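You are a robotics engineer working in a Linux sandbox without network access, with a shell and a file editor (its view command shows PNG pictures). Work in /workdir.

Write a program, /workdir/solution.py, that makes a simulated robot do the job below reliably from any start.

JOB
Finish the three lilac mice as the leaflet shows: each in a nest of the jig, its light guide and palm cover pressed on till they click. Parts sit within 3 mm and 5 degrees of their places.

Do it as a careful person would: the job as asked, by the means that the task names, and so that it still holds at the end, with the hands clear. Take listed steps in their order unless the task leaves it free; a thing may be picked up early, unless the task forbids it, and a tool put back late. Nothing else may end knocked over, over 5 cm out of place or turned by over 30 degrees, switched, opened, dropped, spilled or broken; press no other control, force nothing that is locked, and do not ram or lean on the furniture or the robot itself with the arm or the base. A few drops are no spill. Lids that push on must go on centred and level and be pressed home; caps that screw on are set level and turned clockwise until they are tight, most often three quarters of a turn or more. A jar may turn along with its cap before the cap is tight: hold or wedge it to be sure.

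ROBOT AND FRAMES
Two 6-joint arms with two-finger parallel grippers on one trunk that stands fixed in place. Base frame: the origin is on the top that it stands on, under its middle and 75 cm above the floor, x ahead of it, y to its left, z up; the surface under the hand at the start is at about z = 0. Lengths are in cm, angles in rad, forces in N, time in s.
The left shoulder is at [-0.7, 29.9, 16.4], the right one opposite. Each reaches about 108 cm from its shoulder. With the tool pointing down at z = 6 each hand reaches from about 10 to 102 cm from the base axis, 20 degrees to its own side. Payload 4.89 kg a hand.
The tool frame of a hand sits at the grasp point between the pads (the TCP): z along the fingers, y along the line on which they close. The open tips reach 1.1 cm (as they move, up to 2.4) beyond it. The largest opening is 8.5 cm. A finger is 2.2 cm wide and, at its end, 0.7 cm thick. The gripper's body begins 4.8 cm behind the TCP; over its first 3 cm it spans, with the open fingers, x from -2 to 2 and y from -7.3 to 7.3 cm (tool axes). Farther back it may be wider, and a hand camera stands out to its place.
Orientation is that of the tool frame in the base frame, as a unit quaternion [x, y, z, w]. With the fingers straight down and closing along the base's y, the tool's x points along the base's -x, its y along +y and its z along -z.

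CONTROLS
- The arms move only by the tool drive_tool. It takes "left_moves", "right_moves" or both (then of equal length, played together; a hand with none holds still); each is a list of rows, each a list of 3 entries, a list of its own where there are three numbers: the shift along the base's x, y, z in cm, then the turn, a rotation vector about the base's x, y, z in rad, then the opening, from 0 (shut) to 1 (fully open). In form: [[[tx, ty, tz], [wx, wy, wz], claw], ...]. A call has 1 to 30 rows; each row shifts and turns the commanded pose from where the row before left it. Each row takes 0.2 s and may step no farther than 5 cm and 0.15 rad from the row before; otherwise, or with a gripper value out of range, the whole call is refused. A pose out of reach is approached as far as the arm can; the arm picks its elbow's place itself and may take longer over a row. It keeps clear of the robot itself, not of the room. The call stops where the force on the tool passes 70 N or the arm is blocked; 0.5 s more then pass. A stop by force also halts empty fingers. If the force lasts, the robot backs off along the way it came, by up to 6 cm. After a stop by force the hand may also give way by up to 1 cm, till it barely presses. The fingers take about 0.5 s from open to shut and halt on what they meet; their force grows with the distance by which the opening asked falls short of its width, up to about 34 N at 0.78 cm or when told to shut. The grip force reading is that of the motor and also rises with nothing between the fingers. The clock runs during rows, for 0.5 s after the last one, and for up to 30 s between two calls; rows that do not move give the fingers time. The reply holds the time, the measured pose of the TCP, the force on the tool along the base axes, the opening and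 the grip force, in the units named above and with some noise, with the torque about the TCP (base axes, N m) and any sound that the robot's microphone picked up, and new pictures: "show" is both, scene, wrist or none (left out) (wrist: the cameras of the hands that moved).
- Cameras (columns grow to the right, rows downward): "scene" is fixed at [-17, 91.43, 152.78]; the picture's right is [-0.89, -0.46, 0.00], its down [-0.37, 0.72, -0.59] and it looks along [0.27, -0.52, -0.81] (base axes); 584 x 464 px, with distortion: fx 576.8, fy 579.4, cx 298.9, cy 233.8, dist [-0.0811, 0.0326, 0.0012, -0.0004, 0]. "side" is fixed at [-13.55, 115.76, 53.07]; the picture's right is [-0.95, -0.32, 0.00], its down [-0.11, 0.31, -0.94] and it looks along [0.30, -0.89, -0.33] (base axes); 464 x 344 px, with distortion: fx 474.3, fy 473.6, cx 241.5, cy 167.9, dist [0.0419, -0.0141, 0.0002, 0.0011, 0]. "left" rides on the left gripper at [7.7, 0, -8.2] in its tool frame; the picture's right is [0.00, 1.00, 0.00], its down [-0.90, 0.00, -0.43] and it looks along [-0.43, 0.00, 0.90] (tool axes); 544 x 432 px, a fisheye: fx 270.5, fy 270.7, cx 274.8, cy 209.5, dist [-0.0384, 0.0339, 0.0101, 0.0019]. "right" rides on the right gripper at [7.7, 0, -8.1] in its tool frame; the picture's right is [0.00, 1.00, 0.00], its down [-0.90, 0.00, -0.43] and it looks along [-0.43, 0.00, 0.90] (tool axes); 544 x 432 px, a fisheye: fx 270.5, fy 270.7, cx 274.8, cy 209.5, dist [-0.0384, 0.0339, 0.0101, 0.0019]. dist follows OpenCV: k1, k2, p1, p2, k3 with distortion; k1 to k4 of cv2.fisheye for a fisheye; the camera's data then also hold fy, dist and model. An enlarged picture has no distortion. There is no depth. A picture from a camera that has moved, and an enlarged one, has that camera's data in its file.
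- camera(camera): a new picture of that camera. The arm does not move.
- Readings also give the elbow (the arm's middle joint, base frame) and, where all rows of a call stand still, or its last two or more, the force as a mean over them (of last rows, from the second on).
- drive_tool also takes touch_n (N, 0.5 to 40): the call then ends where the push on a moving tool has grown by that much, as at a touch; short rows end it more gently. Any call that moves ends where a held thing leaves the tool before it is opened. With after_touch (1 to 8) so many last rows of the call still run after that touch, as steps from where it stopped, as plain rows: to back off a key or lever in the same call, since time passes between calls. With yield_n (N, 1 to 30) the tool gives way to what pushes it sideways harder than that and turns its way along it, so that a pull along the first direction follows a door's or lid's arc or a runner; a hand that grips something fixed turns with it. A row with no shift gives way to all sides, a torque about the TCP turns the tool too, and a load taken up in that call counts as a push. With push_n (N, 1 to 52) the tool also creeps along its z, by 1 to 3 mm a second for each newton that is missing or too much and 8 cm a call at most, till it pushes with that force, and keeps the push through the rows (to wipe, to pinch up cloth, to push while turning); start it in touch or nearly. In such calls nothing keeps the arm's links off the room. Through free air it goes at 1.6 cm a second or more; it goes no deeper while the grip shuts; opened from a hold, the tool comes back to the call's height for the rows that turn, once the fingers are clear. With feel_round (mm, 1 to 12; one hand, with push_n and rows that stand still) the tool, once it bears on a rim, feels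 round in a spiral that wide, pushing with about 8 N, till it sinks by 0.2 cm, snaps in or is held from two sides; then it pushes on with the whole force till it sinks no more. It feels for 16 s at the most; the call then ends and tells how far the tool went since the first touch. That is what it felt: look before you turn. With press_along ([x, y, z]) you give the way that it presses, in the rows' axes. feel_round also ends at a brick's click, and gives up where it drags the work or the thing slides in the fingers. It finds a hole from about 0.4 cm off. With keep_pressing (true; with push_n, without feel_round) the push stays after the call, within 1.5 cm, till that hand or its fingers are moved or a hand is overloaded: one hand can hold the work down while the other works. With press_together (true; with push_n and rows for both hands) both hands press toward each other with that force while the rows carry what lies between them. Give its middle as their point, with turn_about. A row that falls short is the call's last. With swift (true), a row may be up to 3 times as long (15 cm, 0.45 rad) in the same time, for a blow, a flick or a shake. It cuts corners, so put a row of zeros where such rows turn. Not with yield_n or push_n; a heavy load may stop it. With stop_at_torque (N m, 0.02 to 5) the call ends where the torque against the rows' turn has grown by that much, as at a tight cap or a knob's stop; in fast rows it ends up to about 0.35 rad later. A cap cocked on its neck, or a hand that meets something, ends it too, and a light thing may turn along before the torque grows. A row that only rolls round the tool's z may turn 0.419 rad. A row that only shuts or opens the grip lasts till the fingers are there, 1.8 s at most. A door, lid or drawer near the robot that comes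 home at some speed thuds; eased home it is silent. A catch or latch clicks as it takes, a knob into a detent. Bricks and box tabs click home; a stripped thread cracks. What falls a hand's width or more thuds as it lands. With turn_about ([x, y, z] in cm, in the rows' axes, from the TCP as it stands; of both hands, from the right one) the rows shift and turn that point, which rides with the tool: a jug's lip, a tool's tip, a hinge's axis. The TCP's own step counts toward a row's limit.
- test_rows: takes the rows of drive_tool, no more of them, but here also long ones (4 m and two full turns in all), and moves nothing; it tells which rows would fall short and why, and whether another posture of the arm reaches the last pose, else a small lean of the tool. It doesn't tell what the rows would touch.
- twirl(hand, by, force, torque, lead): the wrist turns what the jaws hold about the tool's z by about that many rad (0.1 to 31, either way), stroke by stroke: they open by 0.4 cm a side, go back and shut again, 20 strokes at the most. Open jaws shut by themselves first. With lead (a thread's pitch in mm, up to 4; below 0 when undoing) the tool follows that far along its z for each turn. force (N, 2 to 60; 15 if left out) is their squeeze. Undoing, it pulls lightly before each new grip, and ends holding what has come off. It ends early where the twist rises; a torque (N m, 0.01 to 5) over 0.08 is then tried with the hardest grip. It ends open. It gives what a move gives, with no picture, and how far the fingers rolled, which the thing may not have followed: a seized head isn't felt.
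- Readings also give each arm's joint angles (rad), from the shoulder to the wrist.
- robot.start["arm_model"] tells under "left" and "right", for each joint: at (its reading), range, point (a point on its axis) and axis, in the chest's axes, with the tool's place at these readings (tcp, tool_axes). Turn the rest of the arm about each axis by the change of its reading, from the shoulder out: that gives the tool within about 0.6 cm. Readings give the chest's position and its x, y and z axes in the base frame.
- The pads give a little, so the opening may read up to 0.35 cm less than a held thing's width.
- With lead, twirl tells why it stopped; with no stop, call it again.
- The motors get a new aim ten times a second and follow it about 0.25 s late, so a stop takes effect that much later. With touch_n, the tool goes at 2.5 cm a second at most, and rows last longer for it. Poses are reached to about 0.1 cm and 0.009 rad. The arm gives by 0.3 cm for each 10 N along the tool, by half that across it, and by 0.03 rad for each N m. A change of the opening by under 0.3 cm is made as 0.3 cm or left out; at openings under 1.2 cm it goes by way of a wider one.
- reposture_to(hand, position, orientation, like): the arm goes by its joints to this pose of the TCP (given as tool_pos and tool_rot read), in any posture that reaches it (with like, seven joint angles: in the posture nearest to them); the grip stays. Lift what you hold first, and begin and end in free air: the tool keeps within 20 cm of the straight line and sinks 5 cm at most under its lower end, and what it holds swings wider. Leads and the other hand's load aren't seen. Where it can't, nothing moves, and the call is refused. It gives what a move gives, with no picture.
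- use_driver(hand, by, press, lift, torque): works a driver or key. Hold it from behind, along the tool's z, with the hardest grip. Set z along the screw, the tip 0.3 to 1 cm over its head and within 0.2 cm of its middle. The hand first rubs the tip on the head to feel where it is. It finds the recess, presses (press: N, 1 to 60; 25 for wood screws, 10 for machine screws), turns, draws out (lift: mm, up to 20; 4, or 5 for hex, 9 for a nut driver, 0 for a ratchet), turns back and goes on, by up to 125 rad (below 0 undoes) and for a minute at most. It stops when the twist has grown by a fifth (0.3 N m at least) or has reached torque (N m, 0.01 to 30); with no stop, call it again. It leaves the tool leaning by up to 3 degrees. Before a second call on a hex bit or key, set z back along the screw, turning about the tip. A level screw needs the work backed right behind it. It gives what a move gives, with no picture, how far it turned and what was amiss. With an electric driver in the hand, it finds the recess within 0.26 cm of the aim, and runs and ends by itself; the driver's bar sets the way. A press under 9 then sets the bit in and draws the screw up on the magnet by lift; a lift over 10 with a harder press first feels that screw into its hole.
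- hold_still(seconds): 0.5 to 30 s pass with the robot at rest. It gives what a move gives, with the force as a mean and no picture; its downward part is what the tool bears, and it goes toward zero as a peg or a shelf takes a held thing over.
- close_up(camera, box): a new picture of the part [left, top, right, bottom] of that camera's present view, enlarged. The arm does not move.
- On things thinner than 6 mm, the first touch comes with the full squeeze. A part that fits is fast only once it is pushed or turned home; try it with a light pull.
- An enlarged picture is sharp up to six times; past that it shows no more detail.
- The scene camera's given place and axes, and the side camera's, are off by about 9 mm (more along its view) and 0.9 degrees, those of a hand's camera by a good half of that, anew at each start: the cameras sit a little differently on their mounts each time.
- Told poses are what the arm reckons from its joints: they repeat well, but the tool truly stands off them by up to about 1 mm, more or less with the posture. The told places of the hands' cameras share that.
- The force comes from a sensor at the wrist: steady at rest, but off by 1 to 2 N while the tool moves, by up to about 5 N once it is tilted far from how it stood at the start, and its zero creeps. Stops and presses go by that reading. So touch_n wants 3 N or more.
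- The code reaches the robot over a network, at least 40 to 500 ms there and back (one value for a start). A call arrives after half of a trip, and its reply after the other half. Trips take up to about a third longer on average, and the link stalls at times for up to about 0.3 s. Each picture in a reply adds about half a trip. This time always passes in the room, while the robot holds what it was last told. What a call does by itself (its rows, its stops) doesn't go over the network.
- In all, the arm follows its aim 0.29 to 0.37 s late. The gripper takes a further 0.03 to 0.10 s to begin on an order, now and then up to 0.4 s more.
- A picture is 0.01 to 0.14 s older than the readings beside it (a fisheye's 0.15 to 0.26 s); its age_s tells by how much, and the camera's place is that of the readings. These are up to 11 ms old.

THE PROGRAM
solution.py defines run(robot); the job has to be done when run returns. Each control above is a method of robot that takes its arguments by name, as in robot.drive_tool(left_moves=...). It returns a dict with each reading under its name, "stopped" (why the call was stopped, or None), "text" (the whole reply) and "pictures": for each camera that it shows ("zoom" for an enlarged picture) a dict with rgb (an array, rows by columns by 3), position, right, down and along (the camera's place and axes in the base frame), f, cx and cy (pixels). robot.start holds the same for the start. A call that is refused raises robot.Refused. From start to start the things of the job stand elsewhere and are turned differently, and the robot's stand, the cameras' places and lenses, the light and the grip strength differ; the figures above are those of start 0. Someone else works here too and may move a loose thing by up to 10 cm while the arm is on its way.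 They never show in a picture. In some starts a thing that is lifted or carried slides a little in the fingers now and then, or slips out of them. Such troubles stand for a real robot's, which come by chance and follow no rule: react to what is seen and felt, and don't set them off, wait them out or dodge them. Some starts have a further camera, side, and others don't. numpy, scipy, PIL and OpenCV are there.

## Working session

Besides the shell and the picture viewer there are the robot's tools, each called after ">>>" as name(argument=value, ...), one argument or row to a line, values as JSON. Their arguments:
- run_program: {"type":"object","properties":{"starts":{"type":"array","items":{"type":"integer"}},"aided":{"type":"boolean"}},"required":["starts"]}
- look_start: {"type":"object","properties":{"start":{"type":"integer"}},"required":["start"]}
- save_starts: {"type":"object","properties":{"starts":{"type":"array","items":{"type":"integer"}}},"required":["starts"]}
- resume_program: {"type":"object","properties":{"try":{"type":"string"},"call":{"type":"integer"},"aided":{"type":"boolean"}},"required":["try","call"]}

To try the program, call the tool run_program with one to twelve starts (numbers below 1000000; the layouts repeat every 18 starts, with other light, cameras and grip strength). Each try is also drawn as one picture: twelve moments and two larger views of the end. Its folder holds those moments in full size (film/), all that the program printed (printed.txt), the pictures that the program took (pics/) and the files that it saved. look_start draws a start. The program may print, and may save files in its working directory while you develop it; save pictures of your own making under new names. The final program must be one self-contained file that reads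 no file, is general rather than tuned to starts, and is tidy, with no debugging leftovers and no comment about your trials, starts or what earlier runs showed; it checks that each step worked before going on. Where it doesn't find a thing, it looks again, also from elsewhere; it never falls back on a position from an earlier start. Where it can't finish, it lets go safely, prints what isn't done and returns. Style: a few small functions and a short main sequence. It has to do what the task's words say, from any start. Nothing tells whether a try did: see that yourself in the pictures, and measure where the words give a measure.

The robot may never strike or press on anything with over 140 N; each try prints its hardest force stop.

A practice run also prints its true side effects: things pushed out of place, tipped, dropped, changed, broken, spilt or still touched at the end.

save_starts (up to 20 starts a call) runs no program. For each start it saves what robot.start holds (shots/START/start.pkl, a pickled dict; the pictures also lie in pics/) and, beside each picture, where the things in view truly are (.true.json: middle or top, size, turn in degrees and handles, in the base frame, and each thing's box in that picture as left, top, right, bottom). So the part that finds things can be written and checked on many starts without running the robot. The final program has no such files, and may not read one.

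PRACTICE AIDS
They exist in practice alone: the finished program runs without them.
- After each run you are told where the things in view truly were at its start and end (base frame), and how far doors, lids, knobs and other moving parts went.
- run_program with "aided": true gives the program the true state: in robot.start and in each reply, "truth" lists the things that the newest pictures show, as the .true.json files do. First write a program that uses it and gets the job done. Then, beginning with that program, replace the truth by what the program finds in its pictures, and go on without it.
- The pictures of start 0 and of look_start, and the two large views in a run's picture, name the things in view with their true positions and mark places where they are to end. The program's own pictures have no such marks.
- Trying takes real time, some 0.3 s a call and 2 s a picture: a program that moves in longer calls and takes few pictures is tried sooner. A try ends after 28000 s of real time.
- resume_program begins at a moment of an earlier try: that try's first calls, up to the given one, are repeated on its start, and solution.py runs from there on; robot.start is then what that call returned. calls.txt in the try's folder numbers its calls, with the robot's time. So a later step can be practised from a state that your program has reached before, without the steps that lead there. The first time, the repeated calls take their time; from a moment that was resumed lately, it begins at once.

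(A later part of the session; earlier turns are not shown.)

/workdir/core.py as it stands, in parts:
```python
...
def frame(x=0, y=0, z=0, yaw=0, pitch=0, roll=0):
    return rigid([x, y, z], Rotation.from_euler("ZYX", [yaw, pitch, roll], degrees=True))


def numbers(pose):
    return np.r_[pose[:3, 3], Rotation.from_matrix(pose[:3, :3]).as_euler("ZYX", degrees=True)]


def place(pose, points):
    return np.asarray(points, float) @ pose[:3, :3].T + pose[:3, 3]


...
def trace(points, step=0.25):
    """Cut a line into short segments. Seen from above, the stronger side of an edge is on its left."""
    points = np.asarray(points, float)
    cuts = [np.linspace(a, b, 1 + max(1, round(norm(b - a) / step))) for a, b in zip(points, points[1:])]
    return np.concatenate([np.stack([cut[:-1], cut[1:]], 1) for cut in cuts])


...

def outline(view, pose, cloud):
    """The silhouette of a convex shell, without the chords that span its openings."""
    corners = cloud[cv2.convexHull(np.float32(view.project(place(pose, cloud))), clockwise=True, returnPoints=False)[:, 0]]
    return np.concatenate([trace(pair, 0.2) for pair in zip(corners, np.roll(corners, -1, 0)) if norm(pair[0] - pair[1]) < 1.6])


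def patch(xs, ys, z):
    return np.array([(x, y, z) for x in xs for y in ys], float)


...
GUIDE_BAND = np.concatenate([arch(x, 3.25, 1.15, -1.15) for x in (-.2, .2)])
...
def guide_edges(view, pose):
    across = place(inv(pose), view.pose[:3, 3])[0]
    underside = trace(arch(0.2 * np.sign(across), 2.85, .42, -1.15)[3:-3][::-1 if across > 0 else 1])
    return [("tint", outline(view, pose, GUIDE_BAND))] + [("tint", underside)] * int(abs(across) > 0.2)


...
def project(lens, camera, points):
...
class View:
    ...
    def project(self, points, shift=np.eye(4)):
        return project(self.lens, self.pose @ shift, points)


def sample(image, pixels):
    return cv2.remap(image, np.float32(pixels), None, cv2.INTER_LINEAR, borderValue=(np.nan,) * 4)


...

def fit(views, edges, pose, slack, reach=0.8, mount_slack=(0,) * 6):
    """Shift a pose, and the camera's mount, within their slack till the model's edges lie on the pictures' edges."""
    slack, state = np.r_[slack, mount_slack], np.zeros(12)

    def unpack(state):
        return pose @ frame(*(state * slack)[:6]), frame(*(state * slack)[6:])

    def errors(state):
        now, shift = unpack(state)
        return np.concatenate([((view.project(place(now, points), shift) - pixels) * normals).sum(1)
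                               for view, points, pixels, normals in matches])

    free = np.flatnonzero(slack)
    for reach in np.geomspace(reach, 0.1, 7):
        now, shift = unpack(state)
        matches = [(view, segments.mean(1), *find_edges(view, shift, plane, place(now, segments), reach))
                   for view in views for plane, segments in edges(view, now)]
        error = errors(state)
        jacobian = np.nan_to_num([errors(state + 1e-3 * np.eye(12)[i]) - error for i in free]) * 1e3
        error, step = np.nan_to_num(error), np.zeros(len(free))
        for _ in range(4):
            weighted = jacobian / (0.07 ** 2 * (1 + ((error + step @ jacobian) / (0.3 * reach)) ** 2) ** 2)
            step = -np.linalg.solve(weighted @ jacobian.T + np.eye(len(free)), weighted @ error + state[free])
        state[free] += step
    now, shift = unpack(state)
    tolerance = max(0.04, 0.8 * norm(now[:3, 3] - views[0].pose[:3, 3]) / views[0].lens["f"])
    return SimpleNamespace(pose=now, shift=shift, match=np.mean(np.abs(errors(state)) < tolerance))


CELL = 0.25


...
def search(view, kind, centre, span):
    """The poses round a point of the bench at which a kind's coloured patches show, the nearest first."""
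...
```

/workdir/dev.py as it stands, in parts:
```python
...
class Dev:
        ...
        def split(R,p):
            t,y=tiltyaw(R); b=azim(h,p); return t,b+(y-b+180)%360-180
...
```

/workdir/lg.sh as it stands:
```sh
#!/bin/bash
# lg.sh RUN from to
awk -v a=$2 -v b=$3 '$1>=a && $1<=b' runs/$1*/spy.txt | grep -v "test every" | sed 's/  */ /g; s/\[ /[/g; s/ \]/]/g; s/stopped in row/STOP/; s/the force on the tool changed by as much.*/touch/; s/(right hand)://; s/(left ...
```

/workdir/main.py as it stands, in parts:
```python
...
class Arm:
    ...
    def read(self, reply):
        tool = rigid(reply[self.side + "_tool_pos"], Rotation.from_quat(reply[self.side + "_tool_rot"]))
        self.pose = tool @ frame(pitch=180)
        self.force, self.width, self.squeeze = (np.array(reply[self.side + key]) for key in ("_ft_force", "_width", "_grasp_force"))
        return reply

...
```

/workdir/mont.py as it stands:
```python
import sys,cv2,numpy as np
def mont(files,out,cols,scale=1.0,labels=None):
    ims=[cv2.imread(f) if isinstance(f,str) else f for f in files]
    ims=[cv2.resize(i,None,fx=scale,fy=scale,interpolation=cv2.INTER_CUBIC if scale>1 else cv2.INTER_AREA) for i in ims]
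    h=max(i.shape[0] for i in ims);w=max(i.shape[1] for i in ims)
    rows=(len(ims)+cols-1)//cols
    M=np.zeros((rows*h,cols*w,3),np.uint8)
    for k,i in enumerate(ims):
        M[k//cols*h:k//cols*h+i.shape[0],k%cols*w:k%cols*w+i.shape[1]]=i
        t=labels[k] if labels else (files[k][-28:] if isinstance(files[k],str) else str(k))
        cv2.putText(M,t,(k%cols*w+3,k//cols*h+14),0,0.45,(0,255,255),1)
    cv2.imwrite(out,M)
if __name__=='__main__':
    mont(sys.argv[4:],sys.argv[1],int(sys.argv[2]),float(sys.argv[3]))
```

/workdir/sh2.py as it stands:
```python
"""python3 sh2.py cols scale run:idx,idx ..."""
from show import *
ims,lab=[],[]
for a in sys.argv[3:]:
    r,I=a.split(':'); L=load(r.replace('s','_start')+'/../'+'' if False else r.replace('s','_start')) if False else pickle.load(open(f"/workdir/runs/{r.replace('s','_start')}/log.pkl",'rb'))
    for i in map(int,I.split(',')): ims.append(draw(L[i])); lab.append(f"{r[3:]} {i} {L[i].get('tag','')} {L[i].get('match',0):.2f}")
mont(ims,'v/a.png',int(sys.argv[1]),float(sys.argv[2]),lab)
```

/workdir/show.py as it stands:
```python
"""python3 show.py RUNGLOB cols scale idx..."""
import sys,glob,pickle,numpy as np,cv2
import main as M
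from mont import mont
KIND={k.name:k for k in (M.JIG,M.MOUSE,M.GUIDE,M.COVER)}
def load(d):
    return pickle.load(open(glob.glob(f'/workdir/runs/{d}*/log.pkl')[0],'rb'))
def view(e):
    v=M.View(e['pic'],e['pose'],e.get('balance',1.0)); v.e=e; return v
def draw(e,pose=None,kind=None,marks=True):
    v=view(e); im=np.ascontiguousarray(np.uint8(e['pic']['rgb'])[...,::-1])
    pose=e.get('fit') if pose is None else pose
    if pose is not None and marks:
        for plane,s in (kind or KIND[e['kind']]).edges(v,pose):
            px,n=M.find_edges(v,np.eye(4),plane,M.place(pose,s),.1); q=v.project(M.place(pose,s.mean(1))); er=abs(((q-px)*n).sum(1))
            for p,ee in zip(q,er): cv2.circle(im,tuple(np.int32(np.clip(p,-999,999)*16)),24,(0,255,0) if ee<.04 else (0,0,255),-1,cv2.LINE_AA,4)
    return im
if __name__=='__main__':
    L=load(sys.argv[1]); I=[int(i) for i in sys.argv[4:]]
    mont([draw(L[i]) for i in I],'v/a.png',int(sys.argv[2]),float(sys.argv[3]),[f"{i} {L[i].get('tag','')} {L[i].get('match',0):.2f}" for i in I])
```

View /workdir/v/a.png

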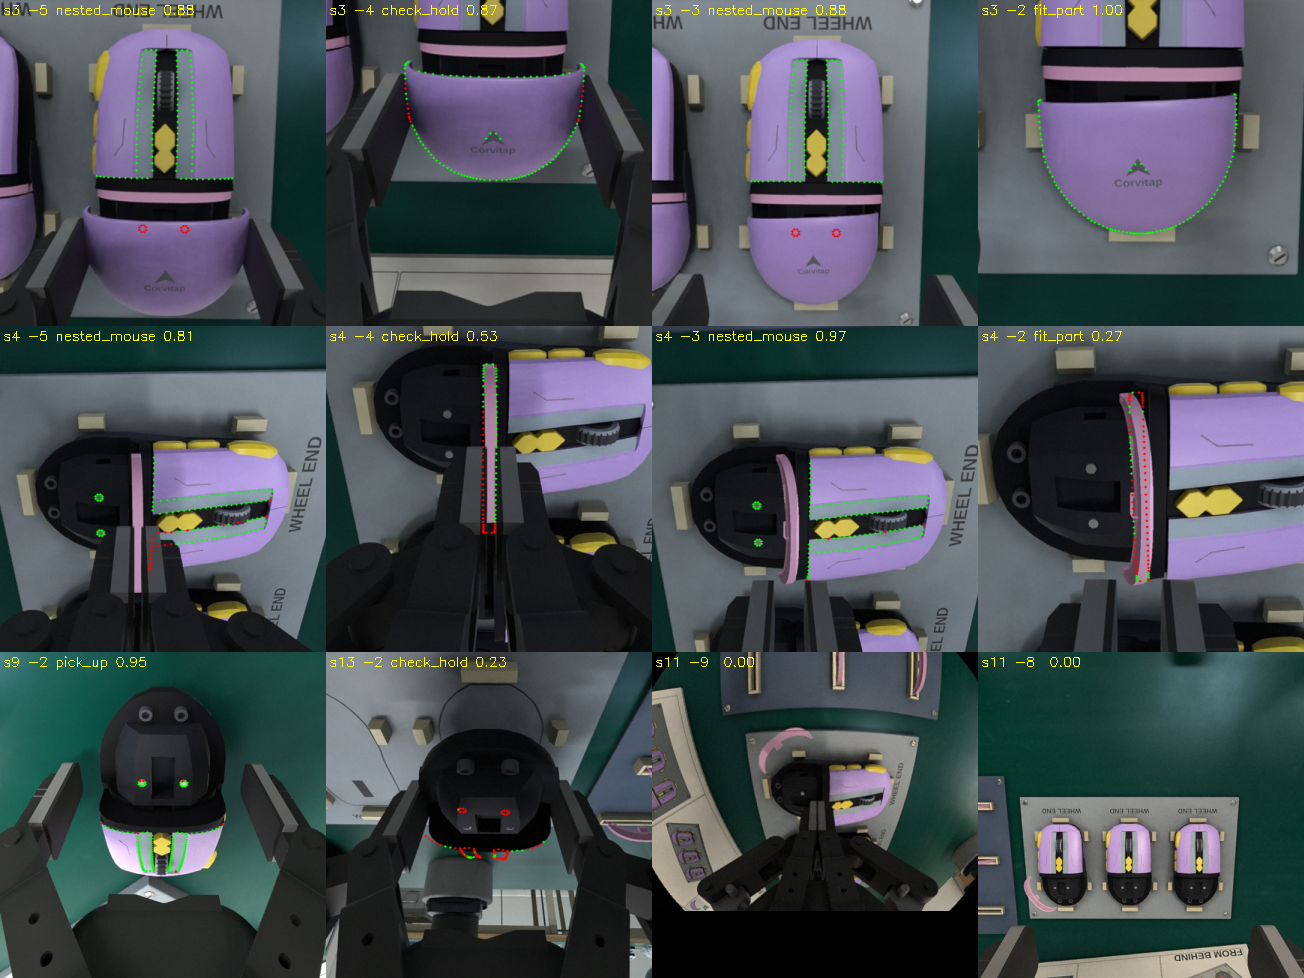

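```bash
cd /workdir && f(){ grep -E " M " runs/$1/spy.txt | sed 's/  */ /g; s/\[ /[/g; s/ \]/]/g' | cut -c1-150; }; f 021_start4 | sed -n '1,3p;16,21p'; echo; f 021_start11 | tail -12 | head -5; echo; grep -h "heard" runs/021_*/spy.txt | grep -v snap | sed 's/.*heard/heard/' | cut -c1-40 | sort | uniq -c; grep -c "heard: click" runs/021_*/spy.txt | grep -v :0; grep -h "check_hold . mouse" runs/02[01]*/spy.txt | sed 's/.*m=/m=/; s/at.* d / /; s/  */ /g' | awk '{printf "%s %s | ", $1,$NF}'; echo; grep test runs/021_start10/spy.txt | grep -v "test every" | cut -c1-130 | sed -n '1,16p' | sed 's/  */ /g'
```

```text
9 M locate r jig #1 m=0.74 at [37.58 -0.17 -0.01 -0.48] d [0.33 0.33 -1.01 -0.48 -0.47 -1.05]
56 M locate l mouse #15 m=0.97 at [30.41 32.77 -0.57 -17.36] d [-0.15 0.43 -0.57 2.64 -0.5 -0.57] err [0.1 -0.21 -0.57] -0.4 tilt 0
60 M pick_up l mouse #16 m=0.94 at [30.21 32.96 -0.58 -17.5] d [-0.24 0.12 -0.01 -0.14 0.02 0.02] err [-0.1 -0.02 -0.58] -0.5 tilt 0
129 M nested_mouse l mouse #31 m=0.93 at [37.63 10.01 0.19 -0.18] d [-0.05 0.02 0.02 0.06 0.14 0.15] err [0.12 0.02 -0.81] -0.2 tilt 0
136 M locate l guide #33 m=0.85 at [36.85 -23.49 1.58 0.24] d [0.05 -0.45 -0.02 -0.16 0.34 0.1] err [-0.15 0.31 -0.02] 0.2 tilt 0
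140 M pick_up l guide #34 m=0.84 at [36.99 -23.84 1.58 0.05] d [0.14 -0.36 -0. -0.19 -0.01 0.] err [-0.01 -0.04 -0.02] 0.0 tilt 0
143 M pick_up l guide #35 m=0.71 at [36.98 -23.96 1.57 0.24] d [-0.01 -0.12 -0. 0.19 0.01 0.01] err [-0.02 -0.16 -0.03] 0.2 tilt 0
151 M nested_mouse l mouse #36 m=0.81 at [37.71 -10.06 0.24 -1.41] d [0.12 -0.05 -0.07 -1.16 0.1 0.05] err [-0. -0.05 -0.76] -0.4 tilt 0
152 M check_hold l guide #37 m=0.53 at [38.65 -10.25 5.62 -1.11] d [-0.01 -0.27 -0.02 -0.67 -0.08 0.05] err [0.05 -0.25 -0.08] -0.1 tilt 2

98 M check_hold l mouse #24 m=1.00 at [37.67 -9.93 2.9 0.14] d [0.03 0.03 -0.15 -0.04 0.13 0.03] err [-0.01 0.06 -0.1] 0.1 tilt 1
105 M nested_mouse l mouse #25 m=1.00 at [37.6 -9.98 1.01 0.1] d [-0.04 -0.01 -0.02 -0.01 -0.07 -0.02] err [0.01 0.02 0.01] 0.1 tilt 0
110 M locate l mouse #27 m=0.77 at [53.4 32.66 0. -63.15] d [-0.63 0.11 0. 8.85 -0.19 -0.34] err [-0.09 0.07 0.] -0.1 tilt 0
114 M pick_up l mouse #28 m=1.00 at [53.46 32.63 0. -63.07] d [0.06 0.04 -0. 0.07 0.05 0.05] err [-0.03 0.04 0.] -0.1 tilt 0
117 M pick_up l mouse #29 m=1.00 at [53.45 32.61 -0.01 -63.07] d [0.01 -0.03 -0.02 0. 0.13 0.07] err [-0.05 0.01 -0.01] -0.1 tilt 0

      1 heard: click, click
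runs/021_start13/spy.txt:1
m=1.00 0 | m=1.00 0 | m=1.00 1 | m=1.00 1 | m=1.00 0 | m=1.00 6 | m=1.00 0 | m=0.67 1 | m=1.00 1 | m=1.00 0 | m=1.00 0 | m=0.99 0 | m=0.95 0 | m=0.96 4 | m=1.00 1 | m=1.00 0 | m=0.23 16 | m=1.00 1 | m=0.67 1 | m=1.00 0 | m=0.77 1 | m=0.95 1 | m=1.00 1 | m=1.00 0 | m=1.00 0 | m=1.00 0 | m=1.00 0 | m=1.00 0 | m=1.00 1 | m=1.00 0 | m=1.00 0 | m=0.96 0 | m=1.00 0 | m=0.96 1 | m=1.00 0 | m=0.95 1 | m=1.00 0 | m=0.95 1 | m=0.95 1 | m=0.72 1 | m=1.00 1 | m=1.00 7 | 
86 test left hand would fall short: row 5, 6, 7, 8, 9 (row 5: the arm would meet the robot's body; short by 5.3 cm and 0.0 rad; 
87 test left hand would fall short: row 7, 8, 9, 10 (row 7: the arm would meet the robot's body; short by 3.4 cm and 0.0 rad; an
92 test right hand would fall short: row 7 (row 7: the arm would meet the robot's body; short by 0.9 cm and 0.0 rad; another pos
93 test right hand would fall short: row 11 (row 11: the arm would meet the robot's body; short by 0.9 cm and 0.0 rad; another p
94 test right hand would fall short: row 7 (row 7: the arm would meet the robot's body; short by 2.2 cm and 0.0 rad; another pos
95 test right hand would fall short: row 4, 7 (row 4: joint 3 at its end (1 is at the shoulder); short by 0.8 cm and 0.017 rad; 
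96 test right hand would fall short: row 4, 5, 6, 7, 8, 9, 10 (row 4: joint 3 at its end (1 is at the shoulder); short by 8.0 cm
97 test right hand would fall short: row 11 (row 11: the arm would meet the robot's body; short by 2.2 cm and 0.0 rad; another p
98 test right hand would fall short: row 8, 11 (row 8: joint 3 at its end (1 is at the shoulder); short by 0.8 cm and 0.035 rad;
103 test left hand would fall short: row 5, 6, 7, 8, 9 (row 5: the arm would meet the robot's body; short by 6.4 cm and 0.0 rad;
104 test left hand would fall short: row 5, 6, 7, 8 (row 5: the arm would meet the robot's body; short by 2.2 cm and 0.0 rad; an
105 test left hand would fall short: row 7, 8 (row 7: the arm would meet the robot's body; short by 6.6 cm and 0.0 rad; another 
106 test left hand would fall short: row 7, 8, 9, 10, 11 (row 7: the arm would meet the robot's body; short by 6.3 cm and 0.0 ra
107 test left hand would fall short: row 7, 8, 9, 10 (row 7: the arm would meet the robot's body; short by 0.6 cm and 0.0 rad; a
116 test left hand would fall short: row 5, 6, 7, 8, 9 (row 5: the arm would meet the robot's body; short by 5.3 cm and 0.0 rad;
117 test left hand would fall short: row 7, 8, 9, 10 (row 7: the arm would meet the robot's body; short by 3.4 cm and 0.0 rad; a
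```

```bash
cd /workdir && ./lg.sh 021_start11 128 147 150 | grep -E " M |test"; cat > calt.py <<'EOF'
from show import *
np.set_printoptions(suppress=True,linewidth=200,precision=2)
import os
for d in sorted(glob.glob('runs/02[01]_*')):
    L=pickle.load(open(d+'/log.pkl','rb')); j=[e for e in L if e.get('kind')=='jig'][0]
    m=[e for e in L if e.get('kind')=='mouse']
    print(d[5:],'jig',M.numbers(j['fit']),f"{j['match']:.2f}",'n',[ (e['h'][0]) for e in L[:16]].count('l'))
EOF
python3 calt.py; python3 sh2.py 4 0.6 021s4:1,2,4,6 021s11:33,34,35,37
```

```text
132 M nested_mouse l mouse #31 m=1.00 at [37.63 -0.02 1.01 0.36] d [0.01 -0.04 -0.03 0.25 -0.07 -0.01] err [0.04 -0.02 0.01] 0.4 tilt 0
134 test left hand would fall short: row 3, 4, 5 (row 3: joint 3 at its end (1 is at the shoulder); short by 3.9 cm and 0.017 rad; no clear posture re
138 M locate l guide #33 m=0.40 at [45.01 -31.32 1.61 10.07] d [-0.11 0.05 0.01 0.6 0.04 0.] err [-0.19 2.48 0.01] 10.1 tilt 0
142 M pick_up l guide #34 m=0.56 at [45.27 -31.93 1.61 -1.68] d [0.15 -0.65 -0. -11.76 0.08 0.] err [0.07 1.87 0.01] -1.7 tilt 0
145 M pick_up l guide #35 m=0.62 at [45.18 -32.44 1.61 0.55] d [-0.08 -0.51 -0. 2.23 -0.1 -0.] err [-0.02 1.36 0.01] 0.5 tilt 0
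020_start0 jig [37.38 -9.79  1.12 -0.11  0.1   0.05] 1.00 n 8
020_start1 jig [32.38 -5.02  1.76 -0.5   0.43 -0.03] 1.00 n 8
020_start15 jig [26.61 -5.43  1.6  -0.05  0.27 -0.33] 1.00 n 8
020_start8 jig [31.66 24.65  0.93  0.3   0.17 -0.42] 1.00 n 8
021_start10 jig [ 36.96 -10.04   1.67  -0.14   0.38   0.1 ] 1.00 n 8
021_start11 jig [37.88 -9.93  1.56  0.07  0.29 -0.19] 1.00 n 8
021_start13 jig [27.03  5.17  1.19  0.35  0.12  0.56] 1.00 n 8
021_start15 jig [26.62 -5.44  1.6  -0.07  0.28 -0.34] 1.00 n 8
021_start17 jig [31.54 -4.07  1.21  0.39  0.15  0.73] 1.00 n 8
021_start2 jig [36.99  0.28  1.42  0.06  0.18  0.06] 1.00 n 8
021_start3 jig [31.8  -4.64  1.14 -0.27  0.11  0.48] 1.00 n 8
021_start4 jig [37.58 -0.17 -0.01 -0.48 -0.47 -1.05] 0.74 n 8
021_start5 jig [32.59  0.31  1.67 -0.02  0.36  0.6 ] 1.00 n 8
021_start6 jig [ 36.69 -10.99   1.44   0.15   0.32  -0.54] 1.00 n 8
021_start7 jig [31.37 -4.92  1.65 -0.21  0.33  0.3 ] 1.00 n 8
021_start9 jig [ 36.48 -10.62   0.92   0.47   0.05  -0.14] 1.00 n 8
```

View /workdir/v/a.png

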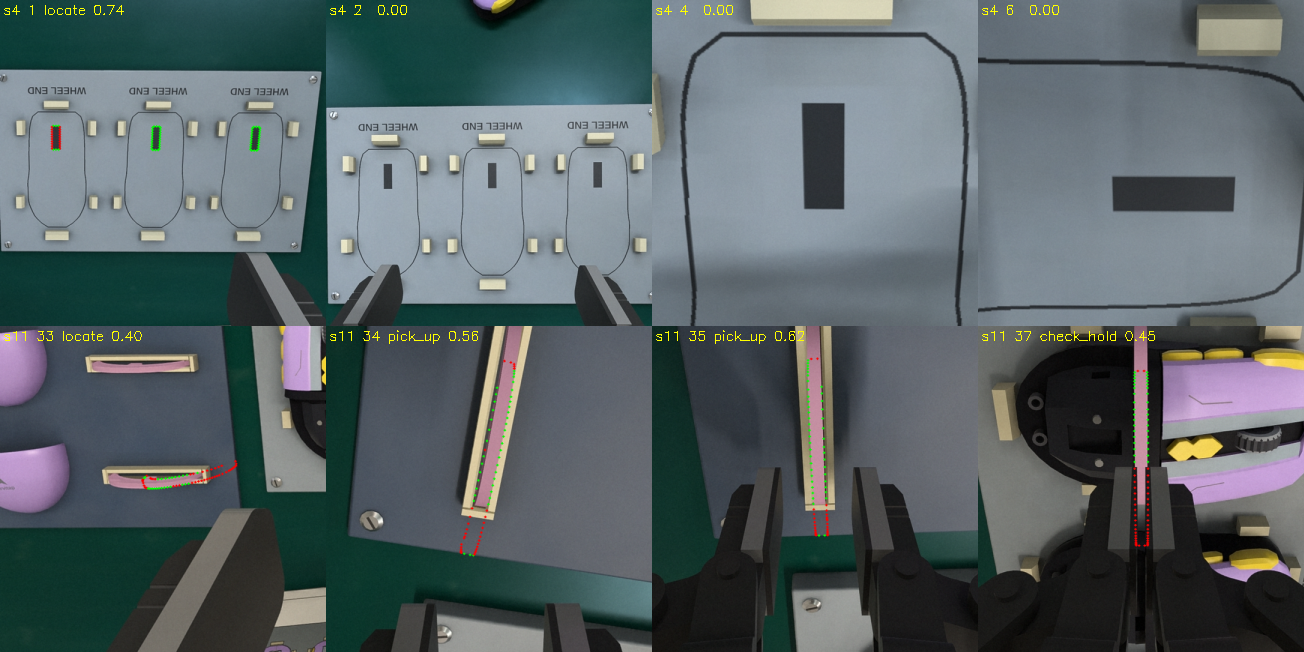

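```bash
cd /workdir && cat > hold.py <<'EOF'
import re,glob,sys,numpy as np
for d in sorted(glob.glob('runs/'+sys.argv[1]+'_*')):
    out=[]
    for l in open(d+'/spy.txt'):
        m=re.search(r'M check_hold (\w) (\w+) #(\d+) m=([\d.]+).* d \[(.*?)\](?: err \[(.*?)\] (\S+) tilt (\d+))?',l)
        if m:
            v=np.array(m[5].split(),float); e=np.array(m[6].split(),float) if m[6] else np.zeros(3)
            if abs(v[:3]).max()>.12 or abs(v[3:]).max()>2 or abs(e).max()>.17 or (m[8] and int(m[8])>2): out.append(f"{m[1]}{m[2][0]}#{m[3]} m{m[4]} d{np.round(v,1).tolist()} e{np.round(e,1).tolist()} t{m[8]}".replace(' ','').replace('0.0','0').replace('m0',' m0').replace('d[',' d[').replace('e[',' e['))
    if out: print(d[5:],'\n    '.join(out))
EOF
python3 hold.py '02[01]'
```

```text
020_start1 rm#30m1.00 d[-0.3,-0,0.5,0,6.0,0.2] e[0,-0,0.4]t6
    rg#37 m0.50 d[-0,0,0,0.3,-0.3,0.4] e[0,0.1,0.1]t3
021_start11 lm#18 m0.96 d[0.1,0,-0.1,-0.1,-4.3,0.2] e[-0,-0,-0.1]t4
    lm#24m1.00 d[0,0,-0.2,-0,0.1,0] e[-0,0.1,-0.1]t1
    lg#37 m0.45 d[0,-0,-0,0.3,0,-0.1] e[-0,1.8,0.3]t4
021_start13 rm#18 m0.23 d[-0,0.2,-0.2,-0.6,1.7,-2.6] e[0.3,0.2,0.2]t16
021_start15 rc#72 m0.82 d[-0.1,0,-0.1,0.2,-1.6,0.5] e[-0,0,-0.2]t9
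021_start17 lm#24 m0.95 d[-0.2,-0,-0.2,-0.1,0.5,-0] e[0.1,0,-0.1]t1
021_start2 lm#24m1.00 d[0.1,-0,-0.1,-0,-0.2,0.1] e[-0.1,0,-0.1]t0
    lm#30m1.00 d[0.1,-0,-0.1,-0.2,0.1,0] e[-0,-0,-0.1]t0
021_start3 lm#30m1.00 d[0,0,-0.2,0.2,0,-0.2] e[-0,0,-0.1]t1
021_start4 lm#18m1.00 d[-0,-0,-0.3,0,0.2,0.4] e[-0,0,-1.0]t0
    lm#24m1.00 d[0.1,-0,-0.4,-0,0.1,0.1] e[-0,0,-0.9]t0
    lm#30 m0.96 d[-0.1,0,-0.2,0,0.7,0.3] e[0,0,-0.9]t0
    lg#37 m0.53 d[-0,-0.3,-0,-0.7,-0.1,0] e[0,-0.2,-0.1]t2
021_start5 lm#30m1.00 d[0,-0,-0.2,0.1,0.1,0] e[0,0,-0.1]t0
021_start6 rm#30 m0.95 d[-0.1,0,-0.2,0,0.6,-0.2] e[0.1,-0.1,-0.1]t1
    rg#37 m0.50 d[-0,-0,-0,-0.1,-0.5,0.9] e[-0,-0.1,0]t3
021_start9 lm#18m1.00 d[0.3,-0,-0,-0,-6.8,0.1] e[0,-0,-0.2]t7
```

```bash
cd /workdir && cat > laid.py <<'EOF'
import re,glob,sys,numpy as np
rows={'guide':[],'cover':[]}
for d in sorted(glob.glob('runs/'+sys.argv[1]+'_*')):
    first=True
    for l in open(d+'/spy.txt'):
        m=re.search(r'M fit_part (\w) (\w+) #(\d+) m=([\d.]+).* d \[(.*?)\]',l)
        if m:
            rows[m[2]].append(np.r_[first,float(m[4]),np.array(m[5].split(),float)]); first=not first
np.set_printoptions(suppress=True,precision=2,linewidth=200)
for k,r in rows.items():
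    r=np.array(r)
    for f in(1,0):
        q=r[r[:,0]==f,1:]; print(k,'laid' if f else 'pressed',len(q)); print(np.percentile(q,[0,10,50,90,100],axis=0))
EOF
python3 laid.py '02[01]'; grep -h "touch_n': 5" runs/021_*/spy.txt | awk '{w=0; for(i=1;i<=NF;i++) if($i=="w") w=$(i+1); print (w<1?"guide":w<6.53?"cover":"mouse"), ($0~/stopped/?"touched":"free")}' | sort | uniq -c; grep -h snap runs/021_*/spy.txt | awk '{for(i=1;i<=NF;i++) if($i=="F") printf "%d ",$(i+3)}'; python3 - <<'EOF'
from show import *
import cv2
L=pickle.load(open('runs/021_start11/log.pkl','rb'))
a=cv2.resize(np.ascontiguousarray(L[-9]['pic']['rgb'][60:170,110:220,::-1]),None,fx=4,fy=4,interpolation=cv2.INTER_CUBIC)
L4=pickle.load(open('runs/021_start4/log.pkl','rb'))
b=np.ascontiguousarray(L4[-2]['pic']['rgb'][...,::-1])
mont([a,cv2.resize(b,(440,440)),cv2.resize(np.ascontiguousarray(L4[33]['pic']['rgb'][...,::-1]),(440,440))],'v/a.png',3,1.0)
EOF
```

```text
guide laid 34
[[ 0.27 -0.03  0.   -0.01 -1.25 -0.1  -0.01]
 [ 0.97 -0.02  0.01 -0.01 -0.62 -0.08  0.  ]
 [ 0.97  0.01  0.04  0.   -0.01 -0.04  0.  ]
 [ 0.98  0.04  0.08  0.01  0.58  0.09  0.01]
 [ 1.    0.07  0.33  0.02  1.93  0.12  0.02]]
guide pressed 33
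[[ 0.62 -0.03 -0.06 -0.01 -0.82 -0.07  0.  ]
 [ 0.65 -0.01 -0.02 -0.01 -0.6  -0.02  0.  ]
 [ 0.71  0.02  0.01 -0.01  0.09  0.    0.  ]
 [ 0.73  0.05  0.04 -0.    0.59  0.07  0.  ]
 [ 0.83  0.06  0.09  0.    0.77  0.1   0.01]]
cover laid 31
[[ 0.98  0.03 -0.08 -0.04 -1.14 -0.4  -0.03]
 [ 0.99  0.05 -0.01  0.11 -0.38 -0.4  -0.02]
 [ 1.    0.07  0.    0.15 -0.12 -0.34  0.  ]
 [ 1.    0.09  0.03  0.16  0.31 -0.02  0.02]
 [ 1.    0.56  0.05  0.17  2.04  0.02  0.05]]
cover pressed 30
[[ 0.88  0.04 -0.02  0.03 -0.75 -0.22 -0.04]
 [ 0.89  0.05 -0.02  0.04 -0.35 -0.19 -0.02]
 [ 0.94  0.08  0.02  0.06  0.16 -0.12 -0.01]
 [ 0.99  0.11  0.06  0.07  0.84 -0.06  0.03]
 [ 0.99  0.13  0.2   0.09  1.2  -0.02  0.05]]
     21 cover free
      1 cover touched
     22 guide touched
     29 mouse touched
25 22 18 20 2 20 21 22 19 18 20 21 20 23 23 20 22 20 21 26 24 22 18 22 26 25 18 20 22 19 24 17 22 2 20 22 22 21 20 21 23 
```

View /workdir/v/a.png

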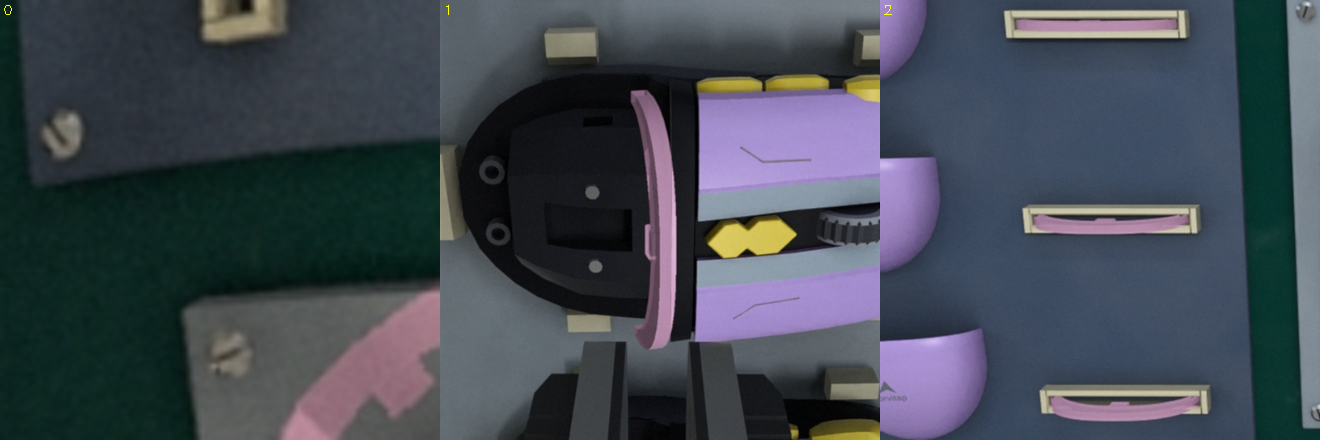

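```bash
cd /workdir && python3 - <<'EOF'
from show import *
np.set_printoptions(suppress=True,linewidth=200,precision=2)
out=[]
for d in sorted(glob.glob('runs/021_*'))+['runs/020_start0','runs/020_start1','runs/020_start8']:
    L=pickle.load(open(d+'/log.pkl','rb')); j=[e for e in L if e.get('kind')=='jig'][0]; n=M.numbers(j['fit']); J=M.frame(n[0],n[1],1,n[3])
    s=d[9:]
    for e in (L[2],L[8]):
        v=view(e); c=np.nanmedian(M.sample(v.rgb,v.project(M.place(J,M.patch([-7,-3,0],[-12,-8,-2,2,8,12],0)))[None])[0],0)
        t=np.nanmedian(M.sample(v.rgb,v.project(M.place(J,M.patch([-12,-11],[-8,-2,2,8],-1)))[None])[0],0)
        s+=f" {e['h'][0]} {c[1]:.0f} {c[0]/c[1]:.2f} {c[2]/c[1]:.2f} t{t.round()}"
    print(s)
EOF
```

```text
start10 r 137 0.96 1.03 t[35. 69. 70.] l 115 0.93 1.05 t[33. 65. 68.]
start11 r 173 0.97 0.97 t[48. 90. 85.] l 139 0.98 0.97 t[45. 80. 76.]
start13 r 152 0.94 1.05 t[42. 83. 86.] l 132 0.94 1.04 t[30. 63. 63.]
start15 r 138 0.92 1.08 t[32. 66. 69.] l 114 0.88 1.12 t[30. 66. 72.]
start17 r 148 0.96 1.03 t[39. 74. 75.] l 138 0.95 1.03 t[44. 78. 80.]
start2 r 160 0.90 1.10 t[40. 84. 91.] l 119 0.94 1.05 t[32. 63. 65.]
start3 r 161 0.99 1.03 t[46. 85. 86.] l 138 0.94 1.05 t[39. 75. 77.]
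start4 r 168 0.93 1.06 t[39. 83. 85.] l 127 0.91 1.06 t[34. 68. 72.]
start5 r 142 0.97 1.00 t[39. 75. 73.] l 128 0.95 0.99 t[34. 65. 63.]
start6 r 159 0.96 1.02 t[44. 84. 84.] l 145 0.96 1.02 t[40. 77. 75.]
start7 r 156 0.98 1.00 t[43. 79. 78.] l 131 0.94 1.02 t[34. 69. 68.]
start9 r 145 0.96 1.04 t[39. 75. 76.] l 137 0.95 1.02 t[36. 72. 72.]
start0 r 153 0.92 1.06 t[37. 77. 80.] l 129 0.94 1.04 t[38. 69. 73.]
start1 r 145 0.96 1.03 t[38. 73. 73.] l 111 0.99 1.02 t[33. 62. 63.]
start8 r 98 0.94 1.05 t[28. 56. 58.] l 128 0.96 1.06 t[24. 57. 56.]
```

```bash
cd /workdir && cp core.py core_v1.py && cp steps.py steps_v1.py && python3 - <<'EOF'
s=open('core.py').read()
s=s.replace('''def outline(view, pose, cloud):
    """The silhouette of a convex shell, without the chords that span its openings."""
    corners = cloud[cv2.convexHull(np.float32(view.project(place(pose, cloud))), clockwise=True, returnPoints=False)[:, 0]]
    return np.concatenate([trace(pair, 0.2) for pair in zip(corners, np.roll(corners, -1, 0)) if norm(pair[0] - pair[1]) < 1.6])
''','''def outline(view, pose, cloud, step=0.2):
    """The silhouette of a convex shell, without the chords that span its openings."""
    corners = cloud[cv2.convexHull(np.float32(view.project(place(pose, cloud))), clockwise=True, returnPoints=False)[:, 0]]
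    return np.concatenate([trace(pair, step) for pair in zip(corners, np.roll(corners, -1, 0)) if norm(pair[0] - pair[1]) < 1.6])
''')
s=s.replace("max(1, round(norm(b - a) / step))","max(1, round(norm((b - a) / step)))")
s=s.replace('outline(view, pose, GUIDE_BAND))]','outline(view, pose, GUIDE_BAND, (.04, .3, .3)))]')
s=s.replace("def fit(views, edges, pose, slack, reach=0.8, mount_slack=(0,) * 6):","def fit(views, edges, pose, slack, start=(0,) * 6, reach=0.8, mount_slack=(0,) * 6):")
s=s.replace("slack, state = np.r_[slack, mount_slack], np.zeros(12)","slack, state = np.r_[slack, mount_slack], np.r_[start, np.zeros(6)]")
s=s.replace('''CELL = 0.25
''','''def best_fit(view, edges, pose, slack):
    """Fit from scattered starting points, till one of them matches well."""
    best = fit([view], edges, pose, slack)
    for start in np.random.default_rng(0).uniform(-2, 2, (30, 6)):
        if best.match > 0.8:
            break
        other = fit([view], edges, pose, slack, start)
        if other.match > best.match + 0.05:
            best = other
    return best


CELL = 0.25
''')
open('core.py','w').write(s)
EOF
cat core.py arm.py steps.py > main.py; cat > t2.py <<'EOF'
from show import *
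import time
np.set_printoptions(suppress=True,linewidth=200,precision=2)
rng=np.random.default_rng(1)
def test(tag,kind,slack,pert,n=24,runs='02[01]'):
    E=[e for d in sorted(glob.glob(f'runs/{runs}_*')) if '_start4' not in d for e in pickle.load(open(d+'/log.pkl','rb')) if e.get('tag')==tag and e.get('kind')==kind.name]
    E=[E[i] for i in rng.permutation(len(E))[:n]]; R=[]; t=time.time()
    for e in E:
        v=view(e); a=M.best_fit(v,kind.edges,e['fit'],slack); b=M.best_fit(v,kind.edges,e['fit']@pert(),slack)
        R.append(np.r_[a.match,b.match,M.numbers(np.linalg.inv(e['fit'])@a.pose),M.numbers(np.linalg.inv(a.pose)@b.pose)])
    R=np.array(R); print(tag,kind.name,len(E),f'{(time.time()-t)/len(E)/2:.2f}s','match',np.percentile(R[:,0],[0,10,50]),'refit',abs(R[:,2:8]).max(0))
    bad=(abs(R[:,8:11]).max(1)>.15)|(abs(R[:,11:]).max(1)>2.5)
    print('   pert ok',(~bad).sum(),'min match ok',R[~bad,1].min().round(2),'bad:',[ (R[i,1].round(2).item(),R[i,8:].round(1).tolist()) for i in np.flatnonzero(bad)][:6])
U=lambda *a:(lambda:M.frame(*(rng.uniform(-1,1,6)*a)))
if __name__=='__main__':
    test('locate',M.GUIDE,[.5,1.3,.3,8,1,1],U(.5,2.5,.2,10,0,0))
    test('pick_up',M.GUIDE,[.5,.7,.03,5,1,1],U(.5,1,0,5,0,0))
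    test('check_hold',M.GUIDE,[.05,.6,.15,1,1,5],U(0,1,0,0,0,0))
    test('check_hold',M.MOUSE,[.6,.1,.6,2,12,2],U(1,0,1,0,20,0))
    test('check_hold',M.COVER,[.5,.1,.5,2,12,2],U(.8,0,.8,0,20,0))
    test('locate',M.MOUSE,[.6,.6,.5,8,5,5],U(1,1,.8,12,0,0))
    test('locate',M.COVER,[.6,.6,.5,90,5,5],lambda:M.frame(pitch=9)@M.frame(*(rng.uniform(-1,1,6)*[.7,.7,.5,120,0,0]))@M.frame(pitch=-9))
EOF
python3 t2.py
```

```text
locate light guide 24 0.81s match [0.68 0.7  0.84] refit [0.23 2.31 0.22 9.5  0.31 0.42]
   pert ok 18 min match ok 0.69 bad: [(0.64, [0.0, 2.4, 0.0, -0.9, 0.1, -0.0]), (0.78, [0.0, 0.1, -0.3, 0.2, -0.0, -0.0]), (0.65, [0.0, 2.4, 0.2, -1.2, -0.0, -0.0]), (0.76, [-0.1, 0.2, 0.3, 0.2, 0.2, -0.3]), (0.81, [-0.0, 0.1, 0.2, 0.0, -0.0, 0.0]), (0.42, [-0.2, 2.5, 0.1, 9.4, -0.2, -0.1])]
pick_up light guide 24 0.33s match [0.79 0.79 0.93] refit [0.   0.17 0.01 0.06 0.4  0.58]
   pert ok 24 min match ok 0.79 bad: []
check_hold light guide 24 1.88s match [0.51 0.54 0.57] refit [0.   1.59 0.1  0.13 0.28 5.37]
   pert ok 24 min match ok 0.51 bad: []
check_hold mouse 24 0.24s match [0.28 0.69 1.  ] refit [0.24 0.04 0.07 0.56 0.21 0.2 ]
   pert ok 23 min match ok 0.67 bad: [(0.26, [1.2, -0.1, -0.7, -1.1, -8.8, 1.5])]
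check_hold palm cover 24 0.23s match [0.79 0.8  0.84] refit [0.01 0.01 0.01 0.05 0.08 0.23]
   pert ok 24 min match ok 0.79 bad: []
locate mouse 24 0.10s match [0.77 0.9  0.98] refit [0.03 0.05 0.07 0.19 0.27 0.7 ]
   pert ok 23 min match ok 0.88 bad: [(0.76, [-0.0, -0.4, 0.5, 0.0, 0.3, -0.7])]
locate palm cover 24 0.32s match [0.96 0.97 1.  ] refit [  0.72   0.46   0.16 101.77  10.31   9.13]
   pert ok 19 min match ok 0.96 bad: [(0.33, [-0.1, -0.9, 0.4, 1.0, 10.7, -7.7]), (0.32, [-0.6, 0.6, 0.5, 109.0, -11.9, 6.4]), (0.31, [-1.4, -0.2, 1.0, 168.4, -0.4, -9.6]), (0.81, [0.1, -0.1, -0.2, -2.7, 4.6, 3.2]), (0.99, [0.0, -0.1, -0.2, -0.4, 0.2, -0.3])]
```

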